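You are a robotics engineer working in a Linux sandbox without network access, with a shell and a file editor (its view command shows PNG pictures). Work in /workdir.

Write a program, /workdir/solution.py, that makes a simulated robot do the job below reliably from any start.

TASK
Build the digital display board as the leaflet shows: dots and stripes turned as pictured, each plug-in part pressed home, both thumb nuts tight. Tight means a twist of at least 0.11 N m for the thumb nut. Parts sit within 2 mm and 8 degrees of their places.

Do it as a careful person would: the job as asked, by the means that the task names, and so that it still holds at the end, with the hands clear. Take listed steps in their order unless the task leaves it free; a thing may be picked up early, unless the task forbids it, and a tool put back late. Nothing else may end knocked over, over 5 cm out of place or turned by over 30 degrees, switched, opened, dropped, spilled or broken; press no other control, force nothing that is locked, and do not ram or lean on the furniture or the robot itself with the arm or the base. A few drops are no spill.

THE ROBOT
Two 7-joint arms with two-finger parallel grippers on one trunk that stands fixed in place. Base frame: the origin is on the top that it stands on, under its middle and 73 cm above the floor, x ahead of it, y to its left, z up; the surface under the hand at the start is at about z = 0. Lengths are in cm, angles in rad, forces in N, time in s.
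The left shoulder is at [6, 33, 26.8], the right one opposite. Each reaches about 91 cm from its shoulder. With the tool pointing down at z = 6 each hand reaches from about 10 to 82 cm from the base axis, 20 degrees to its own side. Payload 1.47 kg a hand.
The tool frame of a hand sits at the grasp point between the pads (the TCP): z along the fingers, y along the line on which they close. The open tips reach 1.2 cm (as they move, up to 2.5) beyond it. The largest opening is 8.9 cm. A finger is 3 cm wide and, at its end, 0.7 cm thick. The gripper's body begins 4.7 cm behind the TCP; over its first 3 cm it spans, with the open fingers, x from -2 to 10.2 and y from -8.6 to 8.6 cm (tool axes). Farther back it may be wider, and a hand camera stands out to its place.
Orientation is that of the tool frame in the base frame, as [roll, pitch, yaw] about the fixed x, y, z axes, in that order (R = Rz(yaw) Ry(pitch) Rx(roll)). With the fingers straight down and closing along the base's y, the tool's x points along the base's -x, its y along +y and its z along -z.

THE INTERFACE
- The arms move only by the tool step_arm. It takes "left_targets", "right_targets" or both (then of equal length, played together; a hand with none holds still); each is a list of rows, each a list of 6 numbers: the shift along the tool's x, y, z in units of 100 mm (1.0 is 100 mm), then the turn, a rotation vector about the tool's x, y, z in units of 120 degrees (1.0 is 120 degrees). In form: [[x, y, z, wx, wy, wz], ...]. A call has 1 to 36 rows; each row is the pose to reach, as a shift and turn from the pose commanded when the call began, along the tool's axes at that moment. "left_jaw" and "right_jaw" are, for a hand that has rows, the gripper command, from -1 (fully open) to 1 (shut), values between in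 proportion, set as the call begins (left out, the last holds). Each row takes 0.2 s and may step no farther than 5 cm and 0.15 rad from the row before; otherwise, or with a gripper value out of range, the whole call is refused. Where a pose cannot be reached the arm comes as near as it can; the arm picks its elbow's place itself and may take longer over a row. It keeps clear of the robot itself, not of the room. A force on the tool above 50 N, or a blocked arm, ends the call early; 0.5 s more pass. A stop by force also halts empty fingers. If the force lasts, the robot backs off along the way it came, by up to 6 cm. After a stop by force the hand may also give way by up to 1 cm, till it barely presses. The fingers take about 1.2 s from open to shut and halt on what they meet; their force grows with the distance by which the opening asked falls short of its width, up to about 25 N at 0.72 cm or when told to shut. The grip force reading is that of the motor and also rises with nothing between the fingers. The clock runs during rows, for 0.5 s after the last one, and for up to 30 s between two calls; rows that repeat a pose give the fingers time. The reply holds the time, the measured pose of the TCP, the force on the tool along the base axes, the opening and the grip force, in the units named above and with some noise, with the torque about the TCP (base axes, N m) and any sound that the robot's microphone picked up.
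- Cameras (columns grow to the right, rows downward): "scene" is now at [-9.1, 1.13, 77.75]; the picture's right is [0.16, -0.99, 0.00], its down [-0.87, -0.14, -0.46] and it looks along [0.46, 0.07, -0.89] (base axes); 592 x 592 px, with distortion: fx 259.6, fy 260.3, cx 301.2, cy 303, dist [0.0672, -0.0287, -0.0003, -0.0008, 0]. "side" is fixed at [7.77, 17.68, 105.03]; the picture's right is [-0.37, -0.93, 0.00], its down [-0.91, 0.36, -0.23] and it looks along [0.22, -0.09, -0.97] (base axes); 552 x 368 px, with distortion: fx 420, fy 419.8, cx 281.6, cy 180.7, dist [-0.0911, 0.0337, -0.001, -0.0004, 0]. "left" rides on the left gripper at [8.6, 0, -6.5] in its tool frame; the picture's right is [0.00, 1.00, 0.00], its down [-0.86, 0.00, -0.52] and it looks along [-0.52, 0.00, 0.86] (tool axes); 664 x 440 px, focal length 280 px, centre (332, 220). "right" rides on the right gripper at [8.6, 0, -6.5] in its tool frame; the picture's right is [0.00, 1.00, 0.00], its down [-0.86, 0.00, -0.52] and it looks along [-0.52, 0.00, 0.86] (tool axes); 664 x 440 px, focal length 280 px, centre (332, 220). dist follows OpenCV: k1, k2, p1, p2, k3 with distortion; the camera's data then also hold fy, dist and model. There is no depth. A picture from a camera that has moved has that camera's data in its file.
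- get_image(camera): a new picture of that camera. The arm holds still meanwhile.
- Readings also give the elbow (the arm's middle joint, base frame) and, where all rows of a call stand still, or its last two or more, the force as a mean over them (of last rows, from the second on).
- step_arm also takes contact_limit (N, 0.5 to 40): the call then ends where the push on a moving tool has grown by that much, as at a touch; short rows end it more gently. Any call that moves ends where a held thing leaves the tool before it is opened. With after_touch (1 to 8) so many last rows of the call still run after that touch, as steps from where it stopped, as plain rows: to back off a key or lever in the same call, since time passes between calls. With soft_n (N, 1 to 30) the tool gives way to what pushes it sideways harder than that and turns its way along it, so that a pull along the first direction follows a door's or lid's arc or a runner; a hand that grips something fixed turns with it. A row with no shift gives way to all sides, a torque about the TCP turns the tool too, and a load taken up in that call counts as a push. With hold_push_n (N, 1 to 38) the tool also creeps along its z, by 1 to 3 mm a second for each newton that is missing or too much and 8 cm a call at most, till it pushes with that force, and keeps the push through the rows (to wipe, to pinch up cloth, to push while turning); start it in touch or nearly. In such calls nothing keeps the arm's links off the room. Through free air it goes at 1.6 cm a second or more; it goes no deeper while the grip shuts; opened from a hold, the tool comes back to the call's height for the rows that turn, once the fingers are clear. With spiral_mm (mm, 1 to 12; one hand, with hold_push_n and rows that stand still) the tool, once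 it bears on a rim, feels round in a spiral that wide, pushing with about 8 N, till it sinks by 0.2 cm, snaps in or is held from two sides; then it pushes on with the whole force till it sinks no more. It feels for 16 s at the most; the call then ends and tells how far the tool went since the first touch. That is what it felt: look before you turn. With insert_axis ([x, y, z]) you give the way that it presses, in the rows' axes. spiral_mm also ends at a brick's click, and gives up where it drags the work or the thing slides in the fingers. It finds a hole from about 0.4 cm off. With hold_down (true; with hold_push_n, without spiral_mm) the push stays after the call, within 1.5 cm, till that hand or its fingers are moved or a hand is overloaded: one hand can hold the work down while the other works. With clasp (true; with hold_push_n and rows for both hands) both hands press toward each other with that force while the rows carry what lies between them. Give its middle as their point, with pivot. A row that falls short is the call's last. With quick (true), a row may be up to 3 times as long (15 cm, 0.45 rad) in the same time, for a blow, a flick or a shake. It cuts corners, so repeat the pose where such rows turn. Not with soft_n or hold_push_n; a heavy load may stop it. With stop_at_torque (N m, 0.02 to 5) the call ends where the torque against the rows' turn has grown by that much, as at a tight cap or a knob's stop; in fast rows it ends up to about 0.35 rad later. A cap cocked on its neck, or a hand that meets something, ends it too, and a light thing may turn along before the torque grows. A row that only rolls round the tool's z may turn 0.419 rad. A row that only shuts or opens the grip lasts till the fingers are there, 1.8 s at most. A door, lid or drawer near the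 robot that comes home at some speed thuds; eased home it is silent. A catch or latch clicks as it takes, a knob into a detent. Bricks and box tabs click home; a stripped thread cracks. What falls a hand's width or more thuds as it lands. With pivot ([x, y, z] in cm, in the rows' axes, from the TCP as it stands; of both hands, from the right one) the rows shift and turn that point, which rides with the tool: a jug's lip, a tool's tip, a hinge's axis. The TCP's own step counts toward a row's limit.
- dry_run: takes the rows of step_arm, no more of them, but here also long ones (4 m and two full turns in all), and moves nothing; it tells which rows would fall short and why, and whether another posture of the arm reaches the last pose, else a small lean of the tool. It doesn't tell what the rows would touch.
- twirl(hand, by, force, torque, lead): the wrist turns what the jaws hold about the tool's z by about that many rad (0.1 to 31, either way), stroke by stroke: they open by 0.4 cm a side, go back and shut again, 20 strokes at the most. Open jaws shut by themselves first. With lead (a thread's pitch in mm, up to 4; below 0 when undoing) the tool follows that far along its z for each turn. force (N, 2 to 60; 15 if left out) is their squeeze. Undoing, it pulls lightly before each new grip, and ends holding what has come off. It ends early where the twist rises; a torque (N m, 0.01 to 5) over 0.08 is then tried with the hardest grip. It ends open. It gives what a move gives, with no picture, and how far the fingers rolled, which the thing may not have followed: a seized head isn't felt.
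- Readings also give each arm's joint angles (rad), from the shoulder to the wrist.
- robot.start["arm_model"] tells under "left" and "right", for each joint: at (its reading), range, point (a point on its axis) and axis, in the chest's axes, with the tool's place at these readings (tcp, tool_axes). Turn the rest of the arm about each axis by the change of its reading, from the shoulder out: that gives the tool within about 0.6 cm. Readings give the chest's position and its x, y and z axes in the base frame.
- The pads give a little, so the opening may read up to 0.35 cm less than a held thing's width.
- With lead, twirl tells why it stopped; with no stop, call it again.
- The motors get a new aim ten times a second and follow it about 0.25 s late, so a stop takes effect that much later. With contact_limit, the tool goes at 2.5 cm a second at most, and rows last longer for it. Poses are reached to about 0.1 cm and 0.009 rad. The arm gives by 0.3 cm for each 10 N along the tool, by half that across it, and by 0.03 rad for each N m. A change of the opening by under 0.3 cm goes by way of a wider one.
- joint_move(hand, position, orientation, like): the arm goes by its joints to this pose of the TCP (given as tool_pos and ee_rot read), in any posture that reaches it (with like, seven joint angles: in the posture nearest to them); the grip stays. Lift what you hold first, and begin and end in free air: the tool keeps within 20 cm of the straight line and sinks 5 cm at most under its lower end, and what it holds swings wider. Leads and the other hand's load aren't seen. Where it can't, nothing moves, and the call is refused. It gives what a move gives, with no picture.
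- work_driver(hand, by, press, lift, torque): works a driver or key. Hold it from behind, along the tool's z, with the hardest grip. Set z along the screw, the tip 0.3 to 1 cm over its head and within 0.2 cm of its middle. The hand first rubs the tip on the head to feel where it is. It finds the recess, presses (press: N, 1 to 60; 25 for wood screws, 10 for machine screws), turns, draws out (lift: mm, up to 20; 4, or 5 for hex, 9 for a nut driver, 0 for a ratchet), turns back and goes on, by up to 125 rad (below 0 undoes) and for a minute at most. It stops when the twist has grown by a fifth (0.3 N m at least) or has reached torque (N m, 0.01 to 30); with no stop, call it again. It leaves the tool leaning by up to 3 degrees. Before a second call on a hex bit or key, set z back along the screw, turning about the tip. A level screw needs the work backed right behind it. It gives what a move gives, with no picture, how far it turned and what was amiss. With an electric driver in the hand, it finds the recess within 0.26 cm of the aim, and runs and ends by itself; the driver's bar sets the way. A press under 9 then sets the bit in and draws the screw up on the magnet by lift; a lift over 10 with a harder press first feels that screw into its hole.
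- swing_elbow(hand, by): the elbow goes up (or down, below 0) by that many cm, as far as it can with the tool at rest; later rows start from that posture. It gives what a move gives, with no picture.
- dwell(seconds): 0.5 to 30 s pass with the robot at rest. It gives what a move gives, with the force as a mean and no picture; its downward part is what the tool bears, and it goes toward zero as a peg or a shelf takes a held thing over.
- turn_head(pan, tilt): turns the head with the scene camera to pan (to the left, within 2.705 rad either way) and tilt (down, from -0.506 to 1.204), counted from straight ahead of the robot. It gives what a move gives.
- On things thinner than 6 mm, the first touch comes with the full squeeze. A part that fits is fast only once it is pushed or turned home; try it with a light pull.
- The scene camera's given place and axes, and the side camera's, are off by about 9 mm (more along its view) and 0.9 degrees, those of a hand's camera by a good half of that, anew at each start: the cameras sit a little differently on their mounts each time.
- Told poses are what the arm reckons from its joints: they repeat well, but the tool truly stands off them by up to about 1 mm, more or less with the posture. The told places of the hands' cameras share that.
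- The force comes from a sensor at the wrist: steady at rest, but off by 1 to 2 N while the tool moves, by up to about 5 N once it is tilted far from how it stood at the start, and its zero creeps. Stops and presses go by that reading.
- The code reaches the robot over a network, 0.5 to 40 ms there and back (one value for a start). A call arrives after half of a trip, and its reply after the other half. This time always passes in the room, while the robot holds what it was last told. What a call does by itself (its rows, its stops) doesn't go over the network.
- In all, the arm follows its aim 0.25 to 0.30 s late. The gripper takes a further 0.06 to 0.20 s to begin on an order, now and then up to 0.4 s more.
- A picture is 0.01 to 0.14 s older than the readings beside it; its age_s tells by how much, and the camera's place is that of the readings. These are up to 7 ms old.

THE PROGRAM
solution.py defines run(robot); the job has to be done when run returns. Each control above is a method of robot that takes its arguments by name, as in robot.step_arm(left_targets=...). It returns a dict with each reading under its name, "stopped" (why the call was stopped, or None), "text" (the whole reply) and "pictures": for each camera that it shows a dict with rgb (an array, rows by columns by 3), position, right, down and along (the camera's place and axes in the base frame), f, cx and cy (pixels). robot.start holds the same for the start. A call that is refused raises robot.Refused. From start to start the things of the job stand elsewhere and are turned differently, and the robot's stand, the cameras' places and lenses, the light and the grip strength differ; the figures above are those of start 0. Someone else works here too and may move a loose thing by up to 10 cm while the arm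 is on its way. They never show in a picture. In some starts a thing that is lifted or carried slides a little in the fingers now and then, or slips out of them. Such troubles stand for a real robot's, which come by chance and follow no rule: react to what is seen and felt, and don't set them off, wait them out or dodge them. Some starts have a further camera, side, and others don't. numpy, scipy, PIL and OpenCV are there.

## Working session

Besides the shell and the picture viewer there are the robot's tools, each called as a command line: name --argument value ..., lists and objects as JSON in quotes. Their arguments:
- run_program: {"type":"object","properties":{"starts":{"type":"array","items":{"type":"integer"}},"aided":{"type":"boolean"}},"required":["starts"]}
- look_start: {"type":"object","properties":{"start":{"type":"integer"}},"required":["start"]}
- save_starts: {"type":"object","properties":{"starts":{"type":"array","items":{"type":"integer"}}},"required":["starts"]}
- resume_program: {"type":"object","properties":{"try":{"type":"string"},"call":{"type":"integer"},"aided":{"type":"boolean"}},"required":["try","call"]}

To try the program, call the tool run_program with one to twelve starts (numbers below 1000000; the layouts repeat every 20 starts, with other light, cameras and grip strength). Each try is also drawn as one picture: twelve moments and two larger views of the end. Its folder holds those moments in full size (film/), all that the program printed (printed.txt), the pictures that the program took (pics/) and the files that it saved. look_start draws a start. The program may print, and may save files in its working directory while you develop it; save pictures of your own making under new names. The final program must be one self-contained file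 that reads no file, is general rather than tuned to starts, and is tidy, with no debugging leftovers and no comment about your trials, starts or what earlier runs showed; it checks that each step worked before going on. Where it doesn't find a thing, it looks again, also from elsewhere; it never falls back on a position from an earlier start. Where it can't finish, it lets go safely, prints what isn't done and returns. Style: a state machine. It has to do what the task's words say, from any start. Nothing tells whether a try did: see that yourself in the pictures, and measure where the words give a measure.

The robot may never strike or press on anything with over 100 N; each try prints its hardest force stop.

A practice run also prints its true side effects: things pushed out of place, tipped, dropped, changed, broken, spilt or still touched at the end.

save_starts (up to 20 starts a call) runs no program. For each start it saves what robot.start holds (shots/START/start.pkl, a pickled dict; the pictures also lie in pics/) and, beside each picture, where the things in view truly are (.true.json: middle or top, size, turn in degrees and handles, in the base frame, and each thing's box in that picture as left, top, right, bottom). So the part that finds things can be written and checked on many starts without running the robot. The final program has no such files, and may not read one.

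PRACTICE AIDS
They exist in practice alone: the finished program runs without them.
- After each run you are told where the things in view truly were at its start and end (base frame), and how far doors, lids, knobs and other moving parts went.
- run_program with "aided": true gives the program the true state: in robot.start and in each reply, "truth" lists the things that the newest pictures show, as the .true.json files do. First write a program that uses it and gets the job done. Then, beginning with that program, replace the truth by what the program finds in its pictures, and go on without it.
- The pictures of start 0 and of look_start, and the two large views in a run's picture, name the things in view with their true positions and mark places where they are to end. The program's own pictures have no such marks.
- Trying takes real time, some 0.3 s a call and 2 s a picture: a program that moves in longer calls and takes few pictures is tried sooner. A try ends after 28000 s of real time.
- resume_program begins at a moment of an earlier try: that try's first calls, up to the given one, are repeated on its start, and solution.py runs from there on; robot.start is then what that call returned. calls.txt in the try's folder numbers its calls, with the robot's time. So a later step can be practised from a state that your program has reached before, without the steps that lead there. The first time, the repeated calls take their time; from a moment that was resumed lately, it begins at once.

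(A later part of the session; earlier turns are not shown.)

run_program --starts '[804,805,806,807,808,809,810,811,812,813,814,815]'

```text
start 804: the program ran to its end; ended at 2001 s after 1043 calls; force stops 0; side effects: none; picture: runs/051_start804/film.png
truly, at the start (base frame, cm): coin cell middle [32.1, -34.5, 2.0], turned -89.0 degrees; white spacer middle [29.0, -41.8, 0.9], turned 47.0 degrees; white spacer middle [16.6, -2.1, 0.9], turned -39.0 degrees; red window pane middle [41.0, -28.9, 2.1], turned -89.0 degrees; digit module middle [24.3, 15.9, 0.9], turned -163.0 degrees; digit module middle [43.8, 18.9, 0.7], turned -71.0 degrees; digit module middle [40.3, 34.0, 0.7], turned -86.0 degrees; digit module middle [20.5, 9.8, 0.7], turned -114.0 degrees; colon module middle [34.3, 32.4, 0.5], turned 73.0 degrees; long chip middle [46.6, 11.1, 0.5], turned -157.0 degrees; short chip middle [44.2, 27.4, 0.5], turned -108.0 degrees; blue capacitor middle [30.3, 36.6, 0.6], turned 62.0 degrees; brown capacitor middle [47.8, -12.3, 0.5], turned -67.0 degrees; orange relay middle [29.7, 11.9, 1.0], turned 179.0 degrees; buzzer module middle [27.5, 32.3, 0.6], turned -120.0 degrees; white fuse middle [31.9, -29.6, 2.0], turned -89.0 degrees
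truly, at the end (base frame, cm): coin cell middle [28.7, -6.3, 2.6], turned 90.0 degrees; white spacer middle [36.3, 5.2, 2.4], turned -140.0 degrees; white spacer middle [36.3, -10.7, 2.4], turned 72.0 degrees; red window pane middle [36.3, -2.8, 3.4], turned -90.0 degrees; digit module middle [36.3, -7.9, 2.4], turned -90.0 degrees; digit module middle [36.3, -5.0, 2.4], turned -90.0 degrees; digit module middle [36.3, 2.3, 2.4], turned -90.0 degrees; digit module middle [36.3, -0.6, 2.4], turned -90.0 degrees; colon module middle [36.3, -2.8, 2.4], turned 90.0 degrees; long chip middle [31.8, 2.4, 2.2], turned -90.0 degrees; short chip middle [31.8, -2.4, 2.1], turned -90.0 degrees; blue capacitor middle [31.8, -6.2, 3.0], turned -89.0 degrees; brown capacitor middle [31.8, -9.6, 2.7], turned -87.0 degrees; orange relay middle [28.7, 4.0, 2.7], turned 90.0 degrees; buzzer module middle [28.7, 0.6, 2.4], turned -89.0 degrees; white fuse middle [28.7, -2.9, 2.4], turned 90.0 degrees
brown capacitor: the pins point the wrong way for this grip
right nut: the part slipped out of the fingers
right nut: the left arm did not get through: stopped in row 1 (left hand): the held thing left the tool; the commanded pose is now the measured one
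The board is built.

start 805: the program ran to its end; ended at 1711 s after 820 calls; force stops 0; side effects: none; picture: runs/051_start805/film.png
truly, at the start (base frame, cm): coin cell middle [22.6, -29.4, 2.0], turned -69.0 degrees; white spacer middle [18.1, -36.8, 0.9], turned -73.0 degrees; white spacer middle [48.0, 3.1, 0.9], turned 129.0 degrees; red window pane middle [29.2, -21.2, 2.1], turned -69.0 degrees; digit module middle [43.6, 20.0, 0.7], turned 5.0 degrees; digit module middle [29.1, 43.2, 0.7], turned 87.0 degrees; digit module middle [43.3, 33.8, 0.7], turned -101.0 degrees; digit module middle [31.4, 16.5, 0.7], turned -107.0 degrees; colon module middle [21.5, 27.5, 0.7], turned -127.0 degrees; long chip middle [23.0, 6.4, 0.5], turned -21.0 degrees; short chip middle [44.1, 29.0, 0.5], turned 158.0 degrees; blue capacitor middle [27.1, 25.8, 1.4], turned -101.0 degrees; brown capacitor middle [44.8, 43.0, 0.5], turned -25.0 degrees; orange relay middle [41.3, 15.4, 1.0], turned -16.0 degrees; buzzer module middle [42.6, -2.5, 0.8], turned -96.0 degrees; white fuse middle [20.8, -24.8, 2.0], turned -69.0 degrees
truly, at the end (base frame, cm): coin cell middle [28.7, -1.3, 2.5], turned 90.0 degrees; white spacer middle [36.3, -5.7, 2.4], turned 84.0 degrees; white spacer middle [36.3, 10.1, 2.4], turned -152.0 degrees; red window pane middle [36.3, 2.2, 3.4], turned 90.0 degrees; digit module middle [36.3, 4.4, 2.4], turned -89.0 degrees; digit module middle [36.3, 7.3, 2.4], turned -90.0 degrees; digit module middle [36.3, 0.0, 2.4], turned -90.0 degrees; digit module middle [36.3, -2.9, 2.4], turned -90.0 degrees; colon module middle [36.3, 2.2, 2.4], turned 90.0 degrees; long chip middle [31.8, 7.4, 2.2], turned -90.0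 degrees; short chip middle [31.8, 2.6, 2.1], turned -90.0 degrees; blue capacitor middle [31.8, -1.2, 3.0], turned -90.0 degrees; brown capacitor middle [31.8, -4.6, 2.7], turned -90.0 degrees; orange relay middle [28.7, 9.0, 2.7], turned 90.0 degrees; buzzer module middle [28.7, 5.6, 2.4], turned -89.0 degrees; white fuse middle [28.7, 2.0, 2.4], turned 90.0 degrees
buzzer: the pins point the wrong way for this grip
The board is built.

start 806: the program ran to its end; ended at 1825 s after 915 calls; force stops 0; side effects: none; picture: runs/051_start806/film.png
truly, at the start (base frame, cm): coin cell middle [29.8, -33.6, 2.0], turned -90.0 degrees; white spacer middle [43.3, 9.0, 0.9], turned 133.0 degrees; white spacer middle [13.9, -10.0, 0.9], turned 32.0 degrees; red window pane middle [38.8, -28.3, 2.1], turned -90.0 degrees; digit module middle [22.2, 12.5, 0.7], turned -121.0 degrees; digit module middle [23.6, 21.4, 0.7], turned 125.0 degrees; digit module middle [38.5, 35.2, 0.7], turned -8.0 degrees; digit module middle [28.0, -15.5, 0.7], turned 74.0 degrees; colon module middle [43.6, 24.8, 0.7], turned -50.0 degrees; long chip middle [46.9, -0.4, 0.5], turned -134.0 degrees; short chip middle [21.4, 0.3, 0.5], turned -93.0 degrees; blue capacitor middle [45.3, 30.4, 0.6], turned 48.0 degrees; brown capacitor middle [25.9, 26.9, 0.5], turned 158.0 degrees; orange relay middle [34.4, 33.7, 1.0], turned -178.0 degrees; buzzer module middle [45.4, 4.8, 0.8], turned -146.0 degrees; white fuse middle [29.7, -28.7, 2.0], turned -90.0 degrees
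truly, at the end (base frame, cm): coin cell middle [28.7, -6.2, 2.6], turned 90.0 degrees; white spacer middle [36.4, 5.1, 2.4], turned -40.0 degrees; white spacer middle [36.3, -10.6, 2.4], turned 41.0 degrees; red window pane middle [36.3, -2.7, 3.4], turned -90.0 degrees; digit module middle [36.3, -0.6, 2.4], turned -90.0 degrees; digit module middle [36.3, -7.9, 2.4], turned -90.0 degrees; digit module middle [36.3, -5.0, 2.4], turned -90.0 degrees; digit module middle [36.3, 2.3, 2.4], turned -90.0 degrees; colon module middle [36.3, -2.8, 2.4], turned 90.0 degrees; long chip middle [31.8, 2.4, 2.2], turned -90.0 degrees; short chip middle [31.8, -2.4, 2.1], turned -90.0 degrees; blue capacitor middle [31.8, -6.2, 3.0], turned -89.0 degrees; brown capacitor middle [31.8, -9.6, 2.7], turned -91.0 degrees; orange relay middle [28.7, 4.1, 2.7], turned 90.0 degrees; buzzer module middle [28.7, 0.6, 2.4], turned -91.0 degrees; white fuse middle [28.7, -2.8, 2.5], turned -90.0 degrees
The board is built.

start 807: the program ran to its end; ended at 2262 s after 1160 calls; force stops 0; side effects: none; picture: runs/051_start807/film.png
truly, at the start (base frame, cm): coin cell middle [23.7, -41.9, 2.0], turned -89.0 degrees; white spacer middle [35.2, -13.9, 0.9], turned 10.0 degrees; white spacer middle [6.9, -8.7, 0.9], turned -138.0 degrees; red window pane middle [32.6, -36.4, 2.1], turned -89.0 degrees; digit module middle [33.8, 13.5, 0.7], turned 98.0 degrees; digit module middle [17.0, 5.5, 0.7], turned -70.0 degrees; digit module middle [34.4, 21.5, 0.7], turned -37.0 degrees; digit module middle [16.0, 11.2, 0.7], turned -173.0 degrees; colon module middle [28.9, 7.1, 0.7], turned 94.0 degrees; long chip middle [7.5, 15.1, 0.5], turned 107.0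 degrees; short chip middle [13.6, 26.1, 0.5], turned -12.0 degrees; blue capacitor middle [32.9, 6.7, 0.7], turned -76.0 degrees; brown capacitor middle [34.9, -20.4, 0.5], turned 106.0 degrees; orange relay middle [19.6, 25.4, 2.0], turned -158.0 degrees; buzzer module middle [21.3, -19.7, 0.8], turned 22.0 degrees; white fuse middle [23.6, -37.0, 2.0], turned -89.0 degrees
truly, at the end (base frame, cm): coin cell middle [18.7, -11.2, 2.6], turned 90.0 degrees; white spacer middle [26.2, 0.2, 2.4], turned 80.0 degrees; white spacer middle [26.3, -15.7, 2.4], turned -171.0 degrees; red window pane middle [26.3, -7.7, 3.4], turned -90.0 degrees; digit module middle [26.3, -10.0, 2.4], turned -90.0 degrees; digit module middle [26.3, -12.8, 2.4], turned -91.0 degrees; digit module middle [26.3, -5.6, 2.4], turned -89.0 degrees; digit module middle [26.3, -2.6, 2.4], turned -90.0 degrees; colon module middle [26.3, -7.8, 2.4], turned -90.0 degrees; long chip middle [21.8, -2.6, 2.2], turned -90.0 degrees; short chip middle [21.8, -7.4, 2.1], turned -90.0 degrees; blue capacitor middle [21.8, -11.2, 3.0], turned -90.0 degrees; brown capacitor middle [21.8, -14.6, 2.7], turned -90.0 degrees; orange relay middle [18.7, -1.0, 2.7], turned -90.0 degrees; buzzer module middle [18.7, -4.4, 2.4], turned -90.0 degrees; white fuse middle [18.7, -7.8, 2.4], turned 90.0 degrees
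long chip: the right arm finds no free way to [14.6 19.5  7.6]
short chip: the left arm finds no free way to [17.4 24.2  7.8]
blue capacitor: the left arm finds no free way to [12.1 14.4  7.3]
left nut: the fingers met something on their way down
The board is built.

start 808: the program crashed; ended at 1792 s after 1049 calls; force stops 0; side effects: d pane is still touched; picture: runs/051_start808/film.png
truly, at the start (base frame, cm): coin cell middle [29.0, -32.7, 2.0], turned -91.0 degrees; white spacer middle [19.4, -27.0, 0.9], turned 170.0 degrees; red window pane middle [38.1, -27.5, 2.1], turned -91.0 degrees; digit module middle [29.8, 35.7, 0.7], turned 21.0 degrees; digit module middle [45.8, 34.4, 0.7], turned -178.0 degrees; digit module middle [33.5, 11.7, 0.9], turned 112.0 degrees; digit module middle [43.4, 13.0, 0.7], turned -16.0 degrees; colon module middle [22.3, 0.2, 0.7], turned -79.0 degrees; long chip middle [24.8, 13.6, 0.5], turned -87.0 degrees; short chip middle [44.4, 18.6, 0.5], turned 90.0 degrees; blue capacitor middle [38.7, 34.4, 0.7], turned -121.0 degrees; brown capacitor middle [23.6, 9.8, 0.5], turned 10.0 degrees; orange relay middle [22.1, 30.0, 1.0], turned -9.0 degrees; buzzer module middle [42.0, -6.6, 0.8], turned 110.0 degrees; white fuse middle [29.0, -27.8, 2.0], turned -91.0 degrees; red button cap middle [19.4, -4.4, 0.5], turned 108.0 degrees
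truly, at the end (base frame, cm): coin cell middle [28.8, -6.2, 2.6], turned -90.0 degrees; white spacer middle [36.3, -10.7, 2.4], turned 162.0 degrees; red window pane middle [43.4, -38.2, 5.3], turned -84.0 degrees; digit module middle [36.3, -7.9, 2.4], turned -90.0 degrees; digit module middle [36.3, -0.6, 2.4], turned -90.0 degrees; digit module middle [36.3, -5.0, 2.4], turned -90.0 degrees; digit module middle [36.3, 2.3, 2.4], turned -90.0 degrees; colon module middle [36.3, -2.7, 2.4], turned -90.0 degrees; long chip middle [31.8, 2.4, 2.2], turned -90.0 degrees; short chip middle [31.8, -2.4, 2.1], turned -90.0 degrees; blue capacitor middle [31.8, -6.2, 3.0], turned -86.0 degrees; brown capacitor middle [31.8, -9.6, 2.7], turned -90.0 degrees; orange relay middle [28.7, 4.0, 2.7], turned -90.0 degrees; buzzer module middle [28.7, 0.6, 2.4], turned -89.0 degrees; white fuse middle [28.7, -3.0, 2.4], turned 90.0 degrees; red button cap middle [28.7, -8.9, 2.5], turned 64.0 degrees
digit 2: the part slipped out of the fingers
digit 4: the part does not go home
digit 4: the part is stuck fast
digit 4: the part had to be pried loose, and needs a new grip
short chip: the fingers shut to 0.0 cm instead of 1.0
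buzzer: the pins point the wrong way for this grip
pane: the part does not go in
pane: the part slipped out of the fingers
pane: the part slipped out of the fingers
Traceback (most recent call last):
  File "solution.py", line 3091, in run
    Job(robot).run()
    ~~~~~~~~~~~~~~^^
  File "solution.py", line 2574, in run
    state = self.step(state)
  File "solution.py", line 2579, in step
    return getattr(self, f"on_{state.name.lower()}")()
           ~~~~~~~~~~~~~~~~~~~~~~~~~~~~~~~~~~~~~~~~~^^
  File "solution.py", line 3068, in on_recover
    self.hints.append(empty_hand(arm, planner.free_spots()))
                      ~~~~~~~~~~^^^^^^^^^^^^^^^^^^^^^^^^^^^
  File "solution.py", line 2429, in empty_hand
    sink(arm, arm.aim, arm.headroom(arm.pose) + TALLEST + (1 if arm.held else -0.3), 2)
    ~~~~^^^^^^^^^^^^^^^^^^^^^^^^^^^^^^^^^^^^^^^^^^^^^^^^^^^^^^^^^^^^^^^^^^^^^^^^^^^^^^^
  File "solution.py", line 2381, in sink
    arm.follow([shifted(start, -down * Z) for down in steps[1:]], contact_limit=force, rest=1)
    ~~~~~~~~~~^^^^^^^^^^^^^^^^^^^^^^^^^^^^^^^^^^^^^^^^^^^^^^^^^^^^^^^^^^^^^^^^^^^^^^^^^^^^^^^^
  File "solution.py", line 1146, in follow
    poses, self.out = list(poses) + [poses[-1]] * rest, True
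                                     ~~~~~^^^^
IndexError: list index out of range

start 809: the program ran to its end; ended at 2109 s after 1078 calls; force stops 0; side effects: none; picture: runs/051_start809/film.png
truly, at the start (base frame, cm): coin cell middle [20.9, -34.0, 2.0], turned -93.0 degrees; white spacer middle [37.4, 10.8, 0.9], turned -37.0 degrees; white spacer middle [16.4, -5.4, 0.9], turned 61.0 degrees; red window pane middle [30.2, -29.1, 2.1], turned -93.0 degrees; digit module middle [17.8, 22.2, 0.7], turned 6.0 degrees; digit module middle [20.1, 28.0, 0.7], turned -102.0 degrees; digit module middle [40.8, 24.1, 0.7], turned 13.0 degrees; digit module middle [27.4, 29.4, 1.8], turned -24.0 degrees; colon module middle [39.2, 17.6, 0.7], turned -52.0 degrees; long chip middle [17.1, 8.9, 0.5], turned 5.0 degrees; short chip middle [19.1, -1.8, 0.5], turned -22.0 degrees; blue capacitor middle [34.6, 39.7, 0.7], turned -151.0 degrees; brown capacitor middle [38.4, -2.8, 0.5], turned -90.0 degrees; orange relay middle [24.6, 36.5, 1.0], turned -69.0 degrees; buzzer module middle [28.3, 13.5, 1.8], turned -70.0 degrees; white fuse middle [21.1, -29.1, 2.0], turned -93.0 degrees
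truly, at the end (base frame, cm): coin cell middle [23.7, -6.2, 2.6], turned 90.0 degrees; white spacer middle [31.3, -10.6, 2.4], turned -129.0 degrees; white spacer middle [31.3, 5.2, 2.4], turned 117.0 degrees; red window pane middle [31.3, -2.6, 3.4], turned -90.0 degrees; digit module middle [31.3, -4.9, 2.4], turned -90.0 degrees; digit module middle [31.3, -7.8, 2.4], turned -90.0 degrees; digit module middle [31.3, 2.4, 2.4], turned -90.0 degrees; digit module middle [31.3, -0.5, 2.4], turned -90.0 degrees; colon module middle [31.3, -2.7, 2.4], turned -90.0 degrees; long chip middle [26.8, 2.5, 2.2], turned -90.0 degrees; short chip middle [26.8, -2.3, 2.1], turned -90.0 degrees; blue capacitor middle [26.8, -6.1, 3.0], turned -91.0 degrees; brown capacitor middle [26.8, -9.5, 2.7], turned -90.0 degrees; orange relay middle [23.7, 4.1, 2.7], turned -90.0 degrees; buzzer module middle [23.7, 0.7, 2.4], turned -90.0 degrees; white fuse middle [23.7, -2.7, 2.4], turned -90.0 degrees
long chip: the part slipped out of the fingers
brown capacitor: the left arm finds no free way to [14.1 13.5  7.3]
buzzer: the pins point the wrong way for this grip
solution.py:1299: UserWarning: Gimbal lock detected. Setting third angle to zero since it is not possible to uniquely determine all angles.
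  return any(map(self._swing, [*postures, *[path[-1] for path in paths[good] if self._safe(path)]]))
The board is built.

start 810: the program ran to its end; ended at 1613 s after 821 calls; force stops 0; side effects: none; picture: runs/051_start810/film.png
truly, at the start (base frame, cm): coin cell middle [31.3, -35.0, 2.0], turned -105.0 degrees; white spacer middle [17.3, -40.3, 0.9], turned 75.0 degrees; red window pane middle [41.4, -32.2, 2.1], turned -105.0 degrees; digit module middle [43.7, -7.0, 0.7], turned -176.0 degrees; digit module middle [33.8, 5.1, 0.7], turned 106.0 degrees; digit module middle [44.4, 14.6, 0.7], turned -56.0 degrees; digit module middle [44.9, 30.4, 0.7], turned -165.0 degrees; colon module middle [46.5, 24.9, 0.7], turned 109.0 degrees; long chip middle [33.2, 32.4, 0.5], turned -46.0 degrees; short chip middle [12.8, 7.1, 0.5], turned 103.0 degrees; blue capacitor middle [26.0, 29.1, 0.6], turned 108.0 degrees; brown capacitor middle [27.3, 25.4, 1.0], turned 119.0 degrees; orange relay middle [24.0, -8.6, 1.0], turned 54.0 degrees; buzzer module middle [19.9, 7.0, 0.8], turned 101.0 degrees; white fuse middle [32.5, -30.3, 2.0], turned -105.0 degrees; red button cap middle [25.4, -39.7, 0.5], turned -26.0 degrees
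truly, at the end (base frame, cm): coin cell middle [28.7, -11.3, 2.6], turned -90.0 degrees; white spacer middle [36.2, -15.6, 2.4], turned 135.0 degrees; red window pane middle [36.2, -7.8, 3.4], turned -90.0 degrees; digit module middle [36.3, -12.9, 2.4], turned -89.0 degrees; digit module middle [36.3, -2.7, 2.4], turned -90.0 degrees; digit module middle [36.3, -10.0, 2.4], turned -90.0 degrees; digit module middle [36.3, -5.6, 2.4], turned -90.0 degrees; colon module middle [36.3, -7.8, 2.4], turned -90.0 degrees; long chip middle [31.8, -2.6, 2.2], turned -90.0 degrees; short chip middle [31.8, -7.4, 2.1], turned -90.0 degrees; blue capacitor middle [31.8, -11.2, 3.0], turned -91.0 degrees; brown capacitor middle [31.8, -14.6, 2.7], turned -89.0 degrees; orange relay middle [28.7, -1.0, 2.7], turned -90.0 degrees; buzzer module middle [28.7, -4.4, 2.4], turned 90.0 degrees; white fuse middle [28.7, -7.9, 2.4], turned 90.0 degrees; red button cap middle [28.7, -13.9, 2.5], turned 85.0 degrees
buzzer: the pins point the wrong way for this grip
The board is built.

start 811: the program ran to its end; ended at 1878 s after 960 calls; force stops 0; side effects: none; picture: runs/051_start811/film.png
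truly, at the start (base frame, cm): coin cell middle [29.8, -28.6, 2.0], turned -90.0 degrees; white spacer middle [38.6, -36.2, 0.9], turned -125.0 degrees; white spacer middle [48.0, -19.4, 0.9], turned -173.0 degrees; red window pane middle [38.8, -23.3, 2.1], turned -90.0 degrees; digit module middle [21.6, 31.5, 0.7], turned -99.0 degrees; digit module middle [25.1, 37.7, 0.7], turned 6.0 degrees; digit module middle [23.1, 0.3, 0.7], turned 47.0 degrees; digit module middle [43.2, 16.2, 0.7], turned -13.0 degrees; colon module middle [24.0, 10.1, 0.7], turned -125.0 degrees; long chip middle [14.7, 20.8, 0.5], turned 81.0 degrees; short chip middle [43.4, 24.6, 0.5], turned 99.0 degrees; blue capacitor middle [37.3, 33.9, 2.5], turned 83.0 degrees; brown capacitor middle [30.5, 27.7, 1.9], turned 165.0 degrees; orange relay middle [43.4, 31.7, 1.0], turned 110.0 degrees; buzzer module middle [42.8, 41.4, 0.8], turned 109.0 degrees; white fuse middle [29.7, -23.7, 2.0], turned -90.0 degrees
truly, at the end (base frame, cm): coin cell middle [28.7, -1.1, 2.6], turned 90.0 degrees; white spacer middle [36.3, -5.6, 2.4], turned -119.0 degrees; white spacer middle [36.3, 10.1, 2.4], turned 111.0 degrees; red window pane middle [36.2, 2.2, 3.4], turned -90.0 degrees; digit module middle [36.3, -2.9, 2.4], turned -90.0 degrees; digit module middle [36.3, 0.0, 2.4], turned -90.0 degrees; digit module middle [36.3, 7.3, 2.4], turned -90.0 degrees; digit module middle [36.3, 4.4, 2.4], turned -90.0 degrees; colon module middle [36.3, 2.2, 2.4], turned 90.0 degrees; long chip middle [31.8, 7.5, 2.2], turned -90.0 degrees; short chip middle [31.8, 2.7, 2.1], turned -90.0 degrees; blue capacitor middle [31.8, -1.2, 3.0], turned -89.0 degrees; brown capacitor middle [31.8, -4.6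, 2.7], turned -90.0 degrees; orange relay middle [28.7, 9.1, 2.7], turned -90.0 degrees; buzzer module middle [28.7, 5.6, 2.4], turned 90.0 degrees; white fuse middle [28.7, 2.1, 2.4], turned 90.0 degrees
buzzer: the pins point the wrong way for this grip
cell: the part slipped out of the fingers
cell: the left arm did not get through: stopped in row 1 (left hand): the held thing left the tool; the commanded pose is now the measured one
The board is built.

start 812: the program crashed; ended at 1817 s after 1096 calls; force stops 0; side effects: d pane is still touched; picture: runs/051_start812/film.png
truly, at the start (base frame, cm): coin cell middle [17.8, -36.1, 2.0], turned -94.0 degrees; white spacer middle [32.5, -41.9, 0.9], turned 9.0 degrees; white spacer middle [14.5, -16.2, 0.9], turned -32.0 degrees; red window pane middle [27.1, -31.3, 2.1], turned -94.0 degrees; digit module middle [15.1, 13.5, 0.7], turned 79.0 degrees; digit module middle [34.2, 13.3, 0.7], turned -18.0 degrees; digit module middle [22.0, 26.2, 1.8], turned -148.0 degrees; digit module middle [17.6, 32.0, 1.2], turned -118.0 degrees; colon module middle [22.4, 14.0, 1.5], turned -178.0 degrees; long chip middle [22.4, 41.4, 0.5], turned 177.0 degrees; short chip middle [32.8, 5.3, 0.5], turned 67.0 degrees; blue capacitor middle [26.7, 28.9, 1.6], turned -26.0 degrees; brown capacitor middle [25.9, 34.0, 0.5], turned 70.0 degrees; orange relay middle [11.3, 20.8, 1.0], turned 69.0 degrees; buzzer module middle [13.2, -10.6, 0.8], turned -51.0 degrees; white fuse middle [18.0, -31.2, 2.0], turned -94.0 degrees
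truly, at the end (base frame, cm): coin cell middle [18.7, -6.3, 2.6], turned 90.0 degrees; white spacer middle [26.3, 5.2, 2.4], turned -156.0 degrees; white spacer middle [26.3, -10.5, 2.4], turned -49.0 degrees; red window pane middle [32.8, -28.7, 5.1], turned -83.0 degrees; digit module middle [26.3, -0.5, 2.4], turned -90.0 degrees; digit module middle [26.3, 2.4, 2.4], turned -90.0 degrees; digit module middle [26.3, -4.9, 2.4], turned -90.0 degrees; digit module middle [26.3, -7.8, 2.4], turned -90.0 degrees; colon module middle [26.3, -2.7, 2.4], turned -90.0 degrees; long chip middle [21.8, 2.4, 2.2], turned -90.0 degrees; short chip middle [21.8, -2.4, 2.1], turned -90.0 degrees; blue capacitor middle [21.8, -6.2, 3.0], turned -90.0 degrees; brown capacitor middle [21.8, -9.5, 2.7], turned -90.0 degrees; orange relay middle [18.7, 4.0, 2.7], turned 90.0 degrees; buzzer module middle [18.7, 0.8, 2.4], turned 90.0 degrees; white fuse middle [18.7, -2.8, 2.4], turned -90.0 degrees
buzzer: the pins point the wrong way for this grip
buzzer: the pins point the wrong way for this grip
pane: the part slipped out of the fingers
Traceback (most recent call last):
  File "solution.py", line 3091, in run
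    Job(robot).run()
    ~~~~~~~~~~~~~~^^
  File "solution.py", line 2574, in run
    state = self.step(state)
  File "solution.py", line 2579, in step
    return getattr(self, f"on_{state.name.lower()}")()
           ~~~~~~~~~~~~~~~~~~~~~~~~~~~~~~~~~~~~~~~~~^^
  File "solution.py", line 2880, in on_unload
    self.hints.append(empty_hand(self.move.arm, Planner(self.rig, self.table, self.part).free_spots()))
                      ~~~~~~~~~~^^^^^^^^^^^^^^^^^^^^^^^^^^^^^^^^^^^^^^^^^^^^^^^^^^^^^^^^^^^^^^^^^^^^^^
  File "solution.py", line 2429, in empty_hand
    sink(arm, arm.aim, arm.headroom(arm.pose) + TALLEST + (1 if arm.held else -0.3), 2)
    ~~~~^^^^^^^^^^^^^^^^^^^^^^^^^^^^^^^^^^^^^^^^^^^^^^^^^^^^^^^^^^^^^^^^^^^^^^^^^^^^^^^
  File "solution.py", line 2381, in sink
    arm.follow([shifted(start, -down * Z) for down in steps[1:]], contact_limit=force, rest=1)
    ~~~~~~~~~~^^^^^^^^^^^^^^^^^^^^^^^^^^^^^^^^^^^^^^^^^^^^^^^^^^^^^^^^^^^^^^^^^^^^^^^^^^^^^^^^
  File "solution.py", line 1146, in follow
    poses, self.out = list(poses) + [poses[-1]] * rest, True
                                     ~~~~~^^^^
IndexError: list index out of range

start 813: the program ran to its end; ended at 1859 s after 984 calls; force stops 0; side effects: none; picture: runs/051_start813/film.png
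truly, at the start (base frame, cm): coin cell middle [29.7, -42.4, 2.0], turned -96.0 degrees; white spacer middle [25.0, -43.5, 0.9], turned 173.0 degrees; white spacer middle [24.0, -37.0, 0.9], turned 86.0 degrees; red window pane middle [39.2, -38.0, 2.1], turned -96.0 degrees; digit module middle [43.2, -0.1, 0.7], turned 116.0 degrees; digit module middle [22.0, -11.0, 0.7], turned 119.0 degrees; digit module middle [23.5, 22.7, 0.7], turned 108.0 degrees; digit module middle [25.4, 11.4, 0.7], turned 12.0 degrees; colon module middle [43.0, 9.6, 0.7], turned -9.0 degrees; long chip middle [40.6, 24.5, 0.5], turned -175.0 degrees; short chip middle [29.0, 20.7, 1.5], turned 159.0 degrees; blue capacitor middle [45.1, 21.0, 0.7], turned -162.0 degrees; brown capacitor middle [22.4, 4.4, 0.5], turned -87.0 degrees; orange relay middle [36.9, 0.1, 1.0], turned 79.0 degrees; buzzer module middle [46.3, -5.1, 0.8], turned -11.0 degrees; white fuse middle [30.2, -37.5, 2.0], turned -96.0 degrees
truly, at the end (base frame, cm): coin cell middle [28.7, -16.2, 2.6], turned -90.0 degrees; white spacer middle [36.3, -4.8, 2.4], turned 122.0 degrees; white spacer middle [36.3, -20.7, 2.4], turned 128.0 degrees; red window pane middle [36.3, -12.7, 3.4], turned -90.0 degrees; digit module middle [36.3, -10.6, 2.4], turned -90.0 degrees; digit module middle [36.3, -7.7, 2.4], turned -90.0 degrees; digit module middle [36.3, -17.9, 2.4], turned -90.0 degrees; digit module middle [36.3, -15.0, 2.4], turned -90.0 degrees; colon module middle [36.3, -12.8, 2.4], turned -90.0 degrees; long chip middle [31.8, -7.6, 2.2], turned -90.0 degrees; short chip middle [31.8, -12.4, 2.2], turned -90.0 degrees; blue capacitor middle [31.8, -16.2, 3.0], turned -90.0 degrees; brown capacitor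 middle [31.8, -19.6, 2.7], turned -92.0 degrees; orange relay middle [28.7, -6.0, 2.7], turned 90.0 degrees; buzzer module middle [28.7, -9.4, 2.4], turned 90.0 degrees; white fuse middle [28.7, -12.8, 2.4], turned -90.0 degrees
short chip: the part slipped out of the fingers
short chip: the left arm did not get through: stopped in row 1 (left hand): the held thing left the tool; the commanded pose is now the measured one
short chip: no short chip is in sight
brown capacitor: the fingers met something on their way down
buzzer: the pins point the wrong way for this grip
The board is built.

start 814: the program ran to its end; ended at 1931 s after 1011 calls; force stops 0; side effects: none; picture: runs/051_start814/film.png
truly, at the start (base frame, cm): coin cell middle [28.9, -31.3, 2.0], turned -86.0 degrees; white spacer middle [31.5, -24.8, 1.9], turned 108.0 degrees; white spacer middle [19.9, 0.2, 0.9], turned 47.0 degrees; red window pane middle [37.5, -25.2, 2.1], turned -86.0 degrees; digit module middle [28.2, 42.6, 0.7], turned 103.0 degrees; digit module middle [46.4, 38.4, 0.7], turned 42.0 degrees; digit module middle [42.8, 0.8, 0.7], turned 174.0 degrees; digit module middle [21.8, 35.1, 0.7], turned -31.0 degrees; colon module middle [28.8, 37.7, 0.9], turned 16.0 degrees; long chip middle [25.4, 22.8, 0.5], turned 59.0 degrees; short chip middle [20.3, 10.7, 0.5], turned 148.0 degrees; blue capacitor middle [44.0, 34.8, 0.7], turned -59.0 degrees; brown capacitor middle [22.3, 8.1, 0.5], turned -73.0 degrees; orange relay middle [31.8, 15.6, 0.8], turned 46.0 degrees; buzzer module middle [44.9, 28.1, 0.8], turned 167.0 degrees; white fuse middle [28.5, -26.4, 2.0], turned -86.0 degrees
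truly, at the end (base frame, cm): coin cell middle [28.7, -1.2, 2.6], turned -90.0 degrees; white spacer middle [36.2, 10.1, 2.4], turned -81.0 degrees; white spacer middle [36.2, -5.7, 2.4], turned 42.0 degrees; red window pane middle [36.2, 2.2, 3.4], turned -90.0 degrees; digit module middle [36.3, 0.0, 2.4], turned -90.0 degrees; digit module middle [36.3, 7.3, 2.4], turned -90.0 degrees; digit module middle [36.3, 4.4, 2.4], turned -90.0 degrees; digit module middle [36.3, -2.9, 2.4], turned -90.0 degrees; colon module middle [36.3, 2.2, 2.4], turned -89.0 degrees; long chip middle [31.8, 7.4, 2.2], turned -90.0 degrees; short chip middle [31.8, 2.6, 2.1], turned -90.0 degrees; blue capacitor middle [31.8, -1.2, 3.0], turned -90.0 degrees; brown capacitor middle [31.8, -4.6, 2.7], turned -89.0 degrees; orange relay middle [28.7, 9.0, 2.7], turned -90.0 degrees; buzzer module middle [28.7, 5.6, 2.4], turned 90.0 degrees; white fuse middle [28.7, 2.2, 2.4], turned 90.0 degrees
long chip: the fingers shut to 0.0 cm instead of 1.5
long chip: the left arm finds no free way to [25.5 28.   7.5]
blue capacitor: the pins point the wrong way for this grip
The board is built.

start 815: the program ran to its end; ended at 1881 s after 1014 calls; force stops 0; side effects: none; picture: runs/051_start815/film.png
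truly, at the start (base frame, cm): coin cell middle [25.9, -40.5, 2.0], turned -89.0 degrees; white spacer middle [11.3, -9.9, 0.9], turned -176.0 degrees; white spacer middle [13.0, -24.6, 0.9], turned -138.0 degrees; red window pane middle [34.8, -35.0, 2.1], turned -89.0 degrees; digit module middle [34.0, 5.9, 1.2], turned -141.0 degrees; digit module middle [15.6, 8.1, 0.7], turned 35.0 degrees; digit module middle [37.4, 30.1, 0.7], turned -47.0 degrees; digit module middle [19.3, 14.4, 0.7], turned -23.0 degrees; colon module middle [43.3, 20.1, 0.7], turned 163.0 degrees; long chip middle [44.9, 26.7, 0.5], turned 6.0 degrees; short chip middle [43.6, -5.5, 0.5], turned -55.0 degrees; blue capacitor middle [37.2, -9.4, 0.7], turned 115.0 degrees; brown capacitor middle [32.4, 33.3, 0.5], turned -59.0 degrees; orange relay middle [37.1, -16.3, 1.0], turned -63.0 degrees; buzzer module middle [17.6, -18.2, 0.8], turned 158.0 degrees; white fuse middle [25.8, -35.6, 2.0], turned -89.0 degrees
truly, at the end (base frame, cm): coin cell middle [23.7, -11.2, 2.6], turned 90.0 degrees; white spacer middle [31.3, -15.7, 2.4], turned 112.0 degrees; red window pane middle [31.3, -7.8, 3.4], turned -90.0 degrees; digit module middle [31.3, -10.0, 2.4], turned -90.0 degrees; digit module middle [31.3, -2.6, 2.4], turned -90.0 degrees; digit module middle [31.3, -5.6, 2.4], turned -90.0 degrees; digit module middle [31.3, -12.8, 2.4], turned -90.0 degrees; colon module middle [31.3, -7.8, 2.4], turned 90.0 degrees; long chip middle [26.8, -2.6, 2.2], turned -90.0 degrees; short chip middle [26.8, -7.4, 2.1], turned -90.0 degrees; blue capacitor middle [26.8, -11.1, 3.0], turned -91.0 degrees; brown capacitor middle [26.8, -14.6, 2.7], turned -88.0 degrees; orange relay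 middle [23.7, -1.0, 2.7], turned 90.0 degrees; buzzer module middle [23.7, -4.3, 2.4], turned -90.0 degrees; white fuse middle [23.7, -7.8, 2.4], turned 90.0 degrees; red button cap middle [23.7, -13.9, 2.5], turned 118.0 degrees
brown capacitor: the pins point the wrong way for this grip
The board is built.
```

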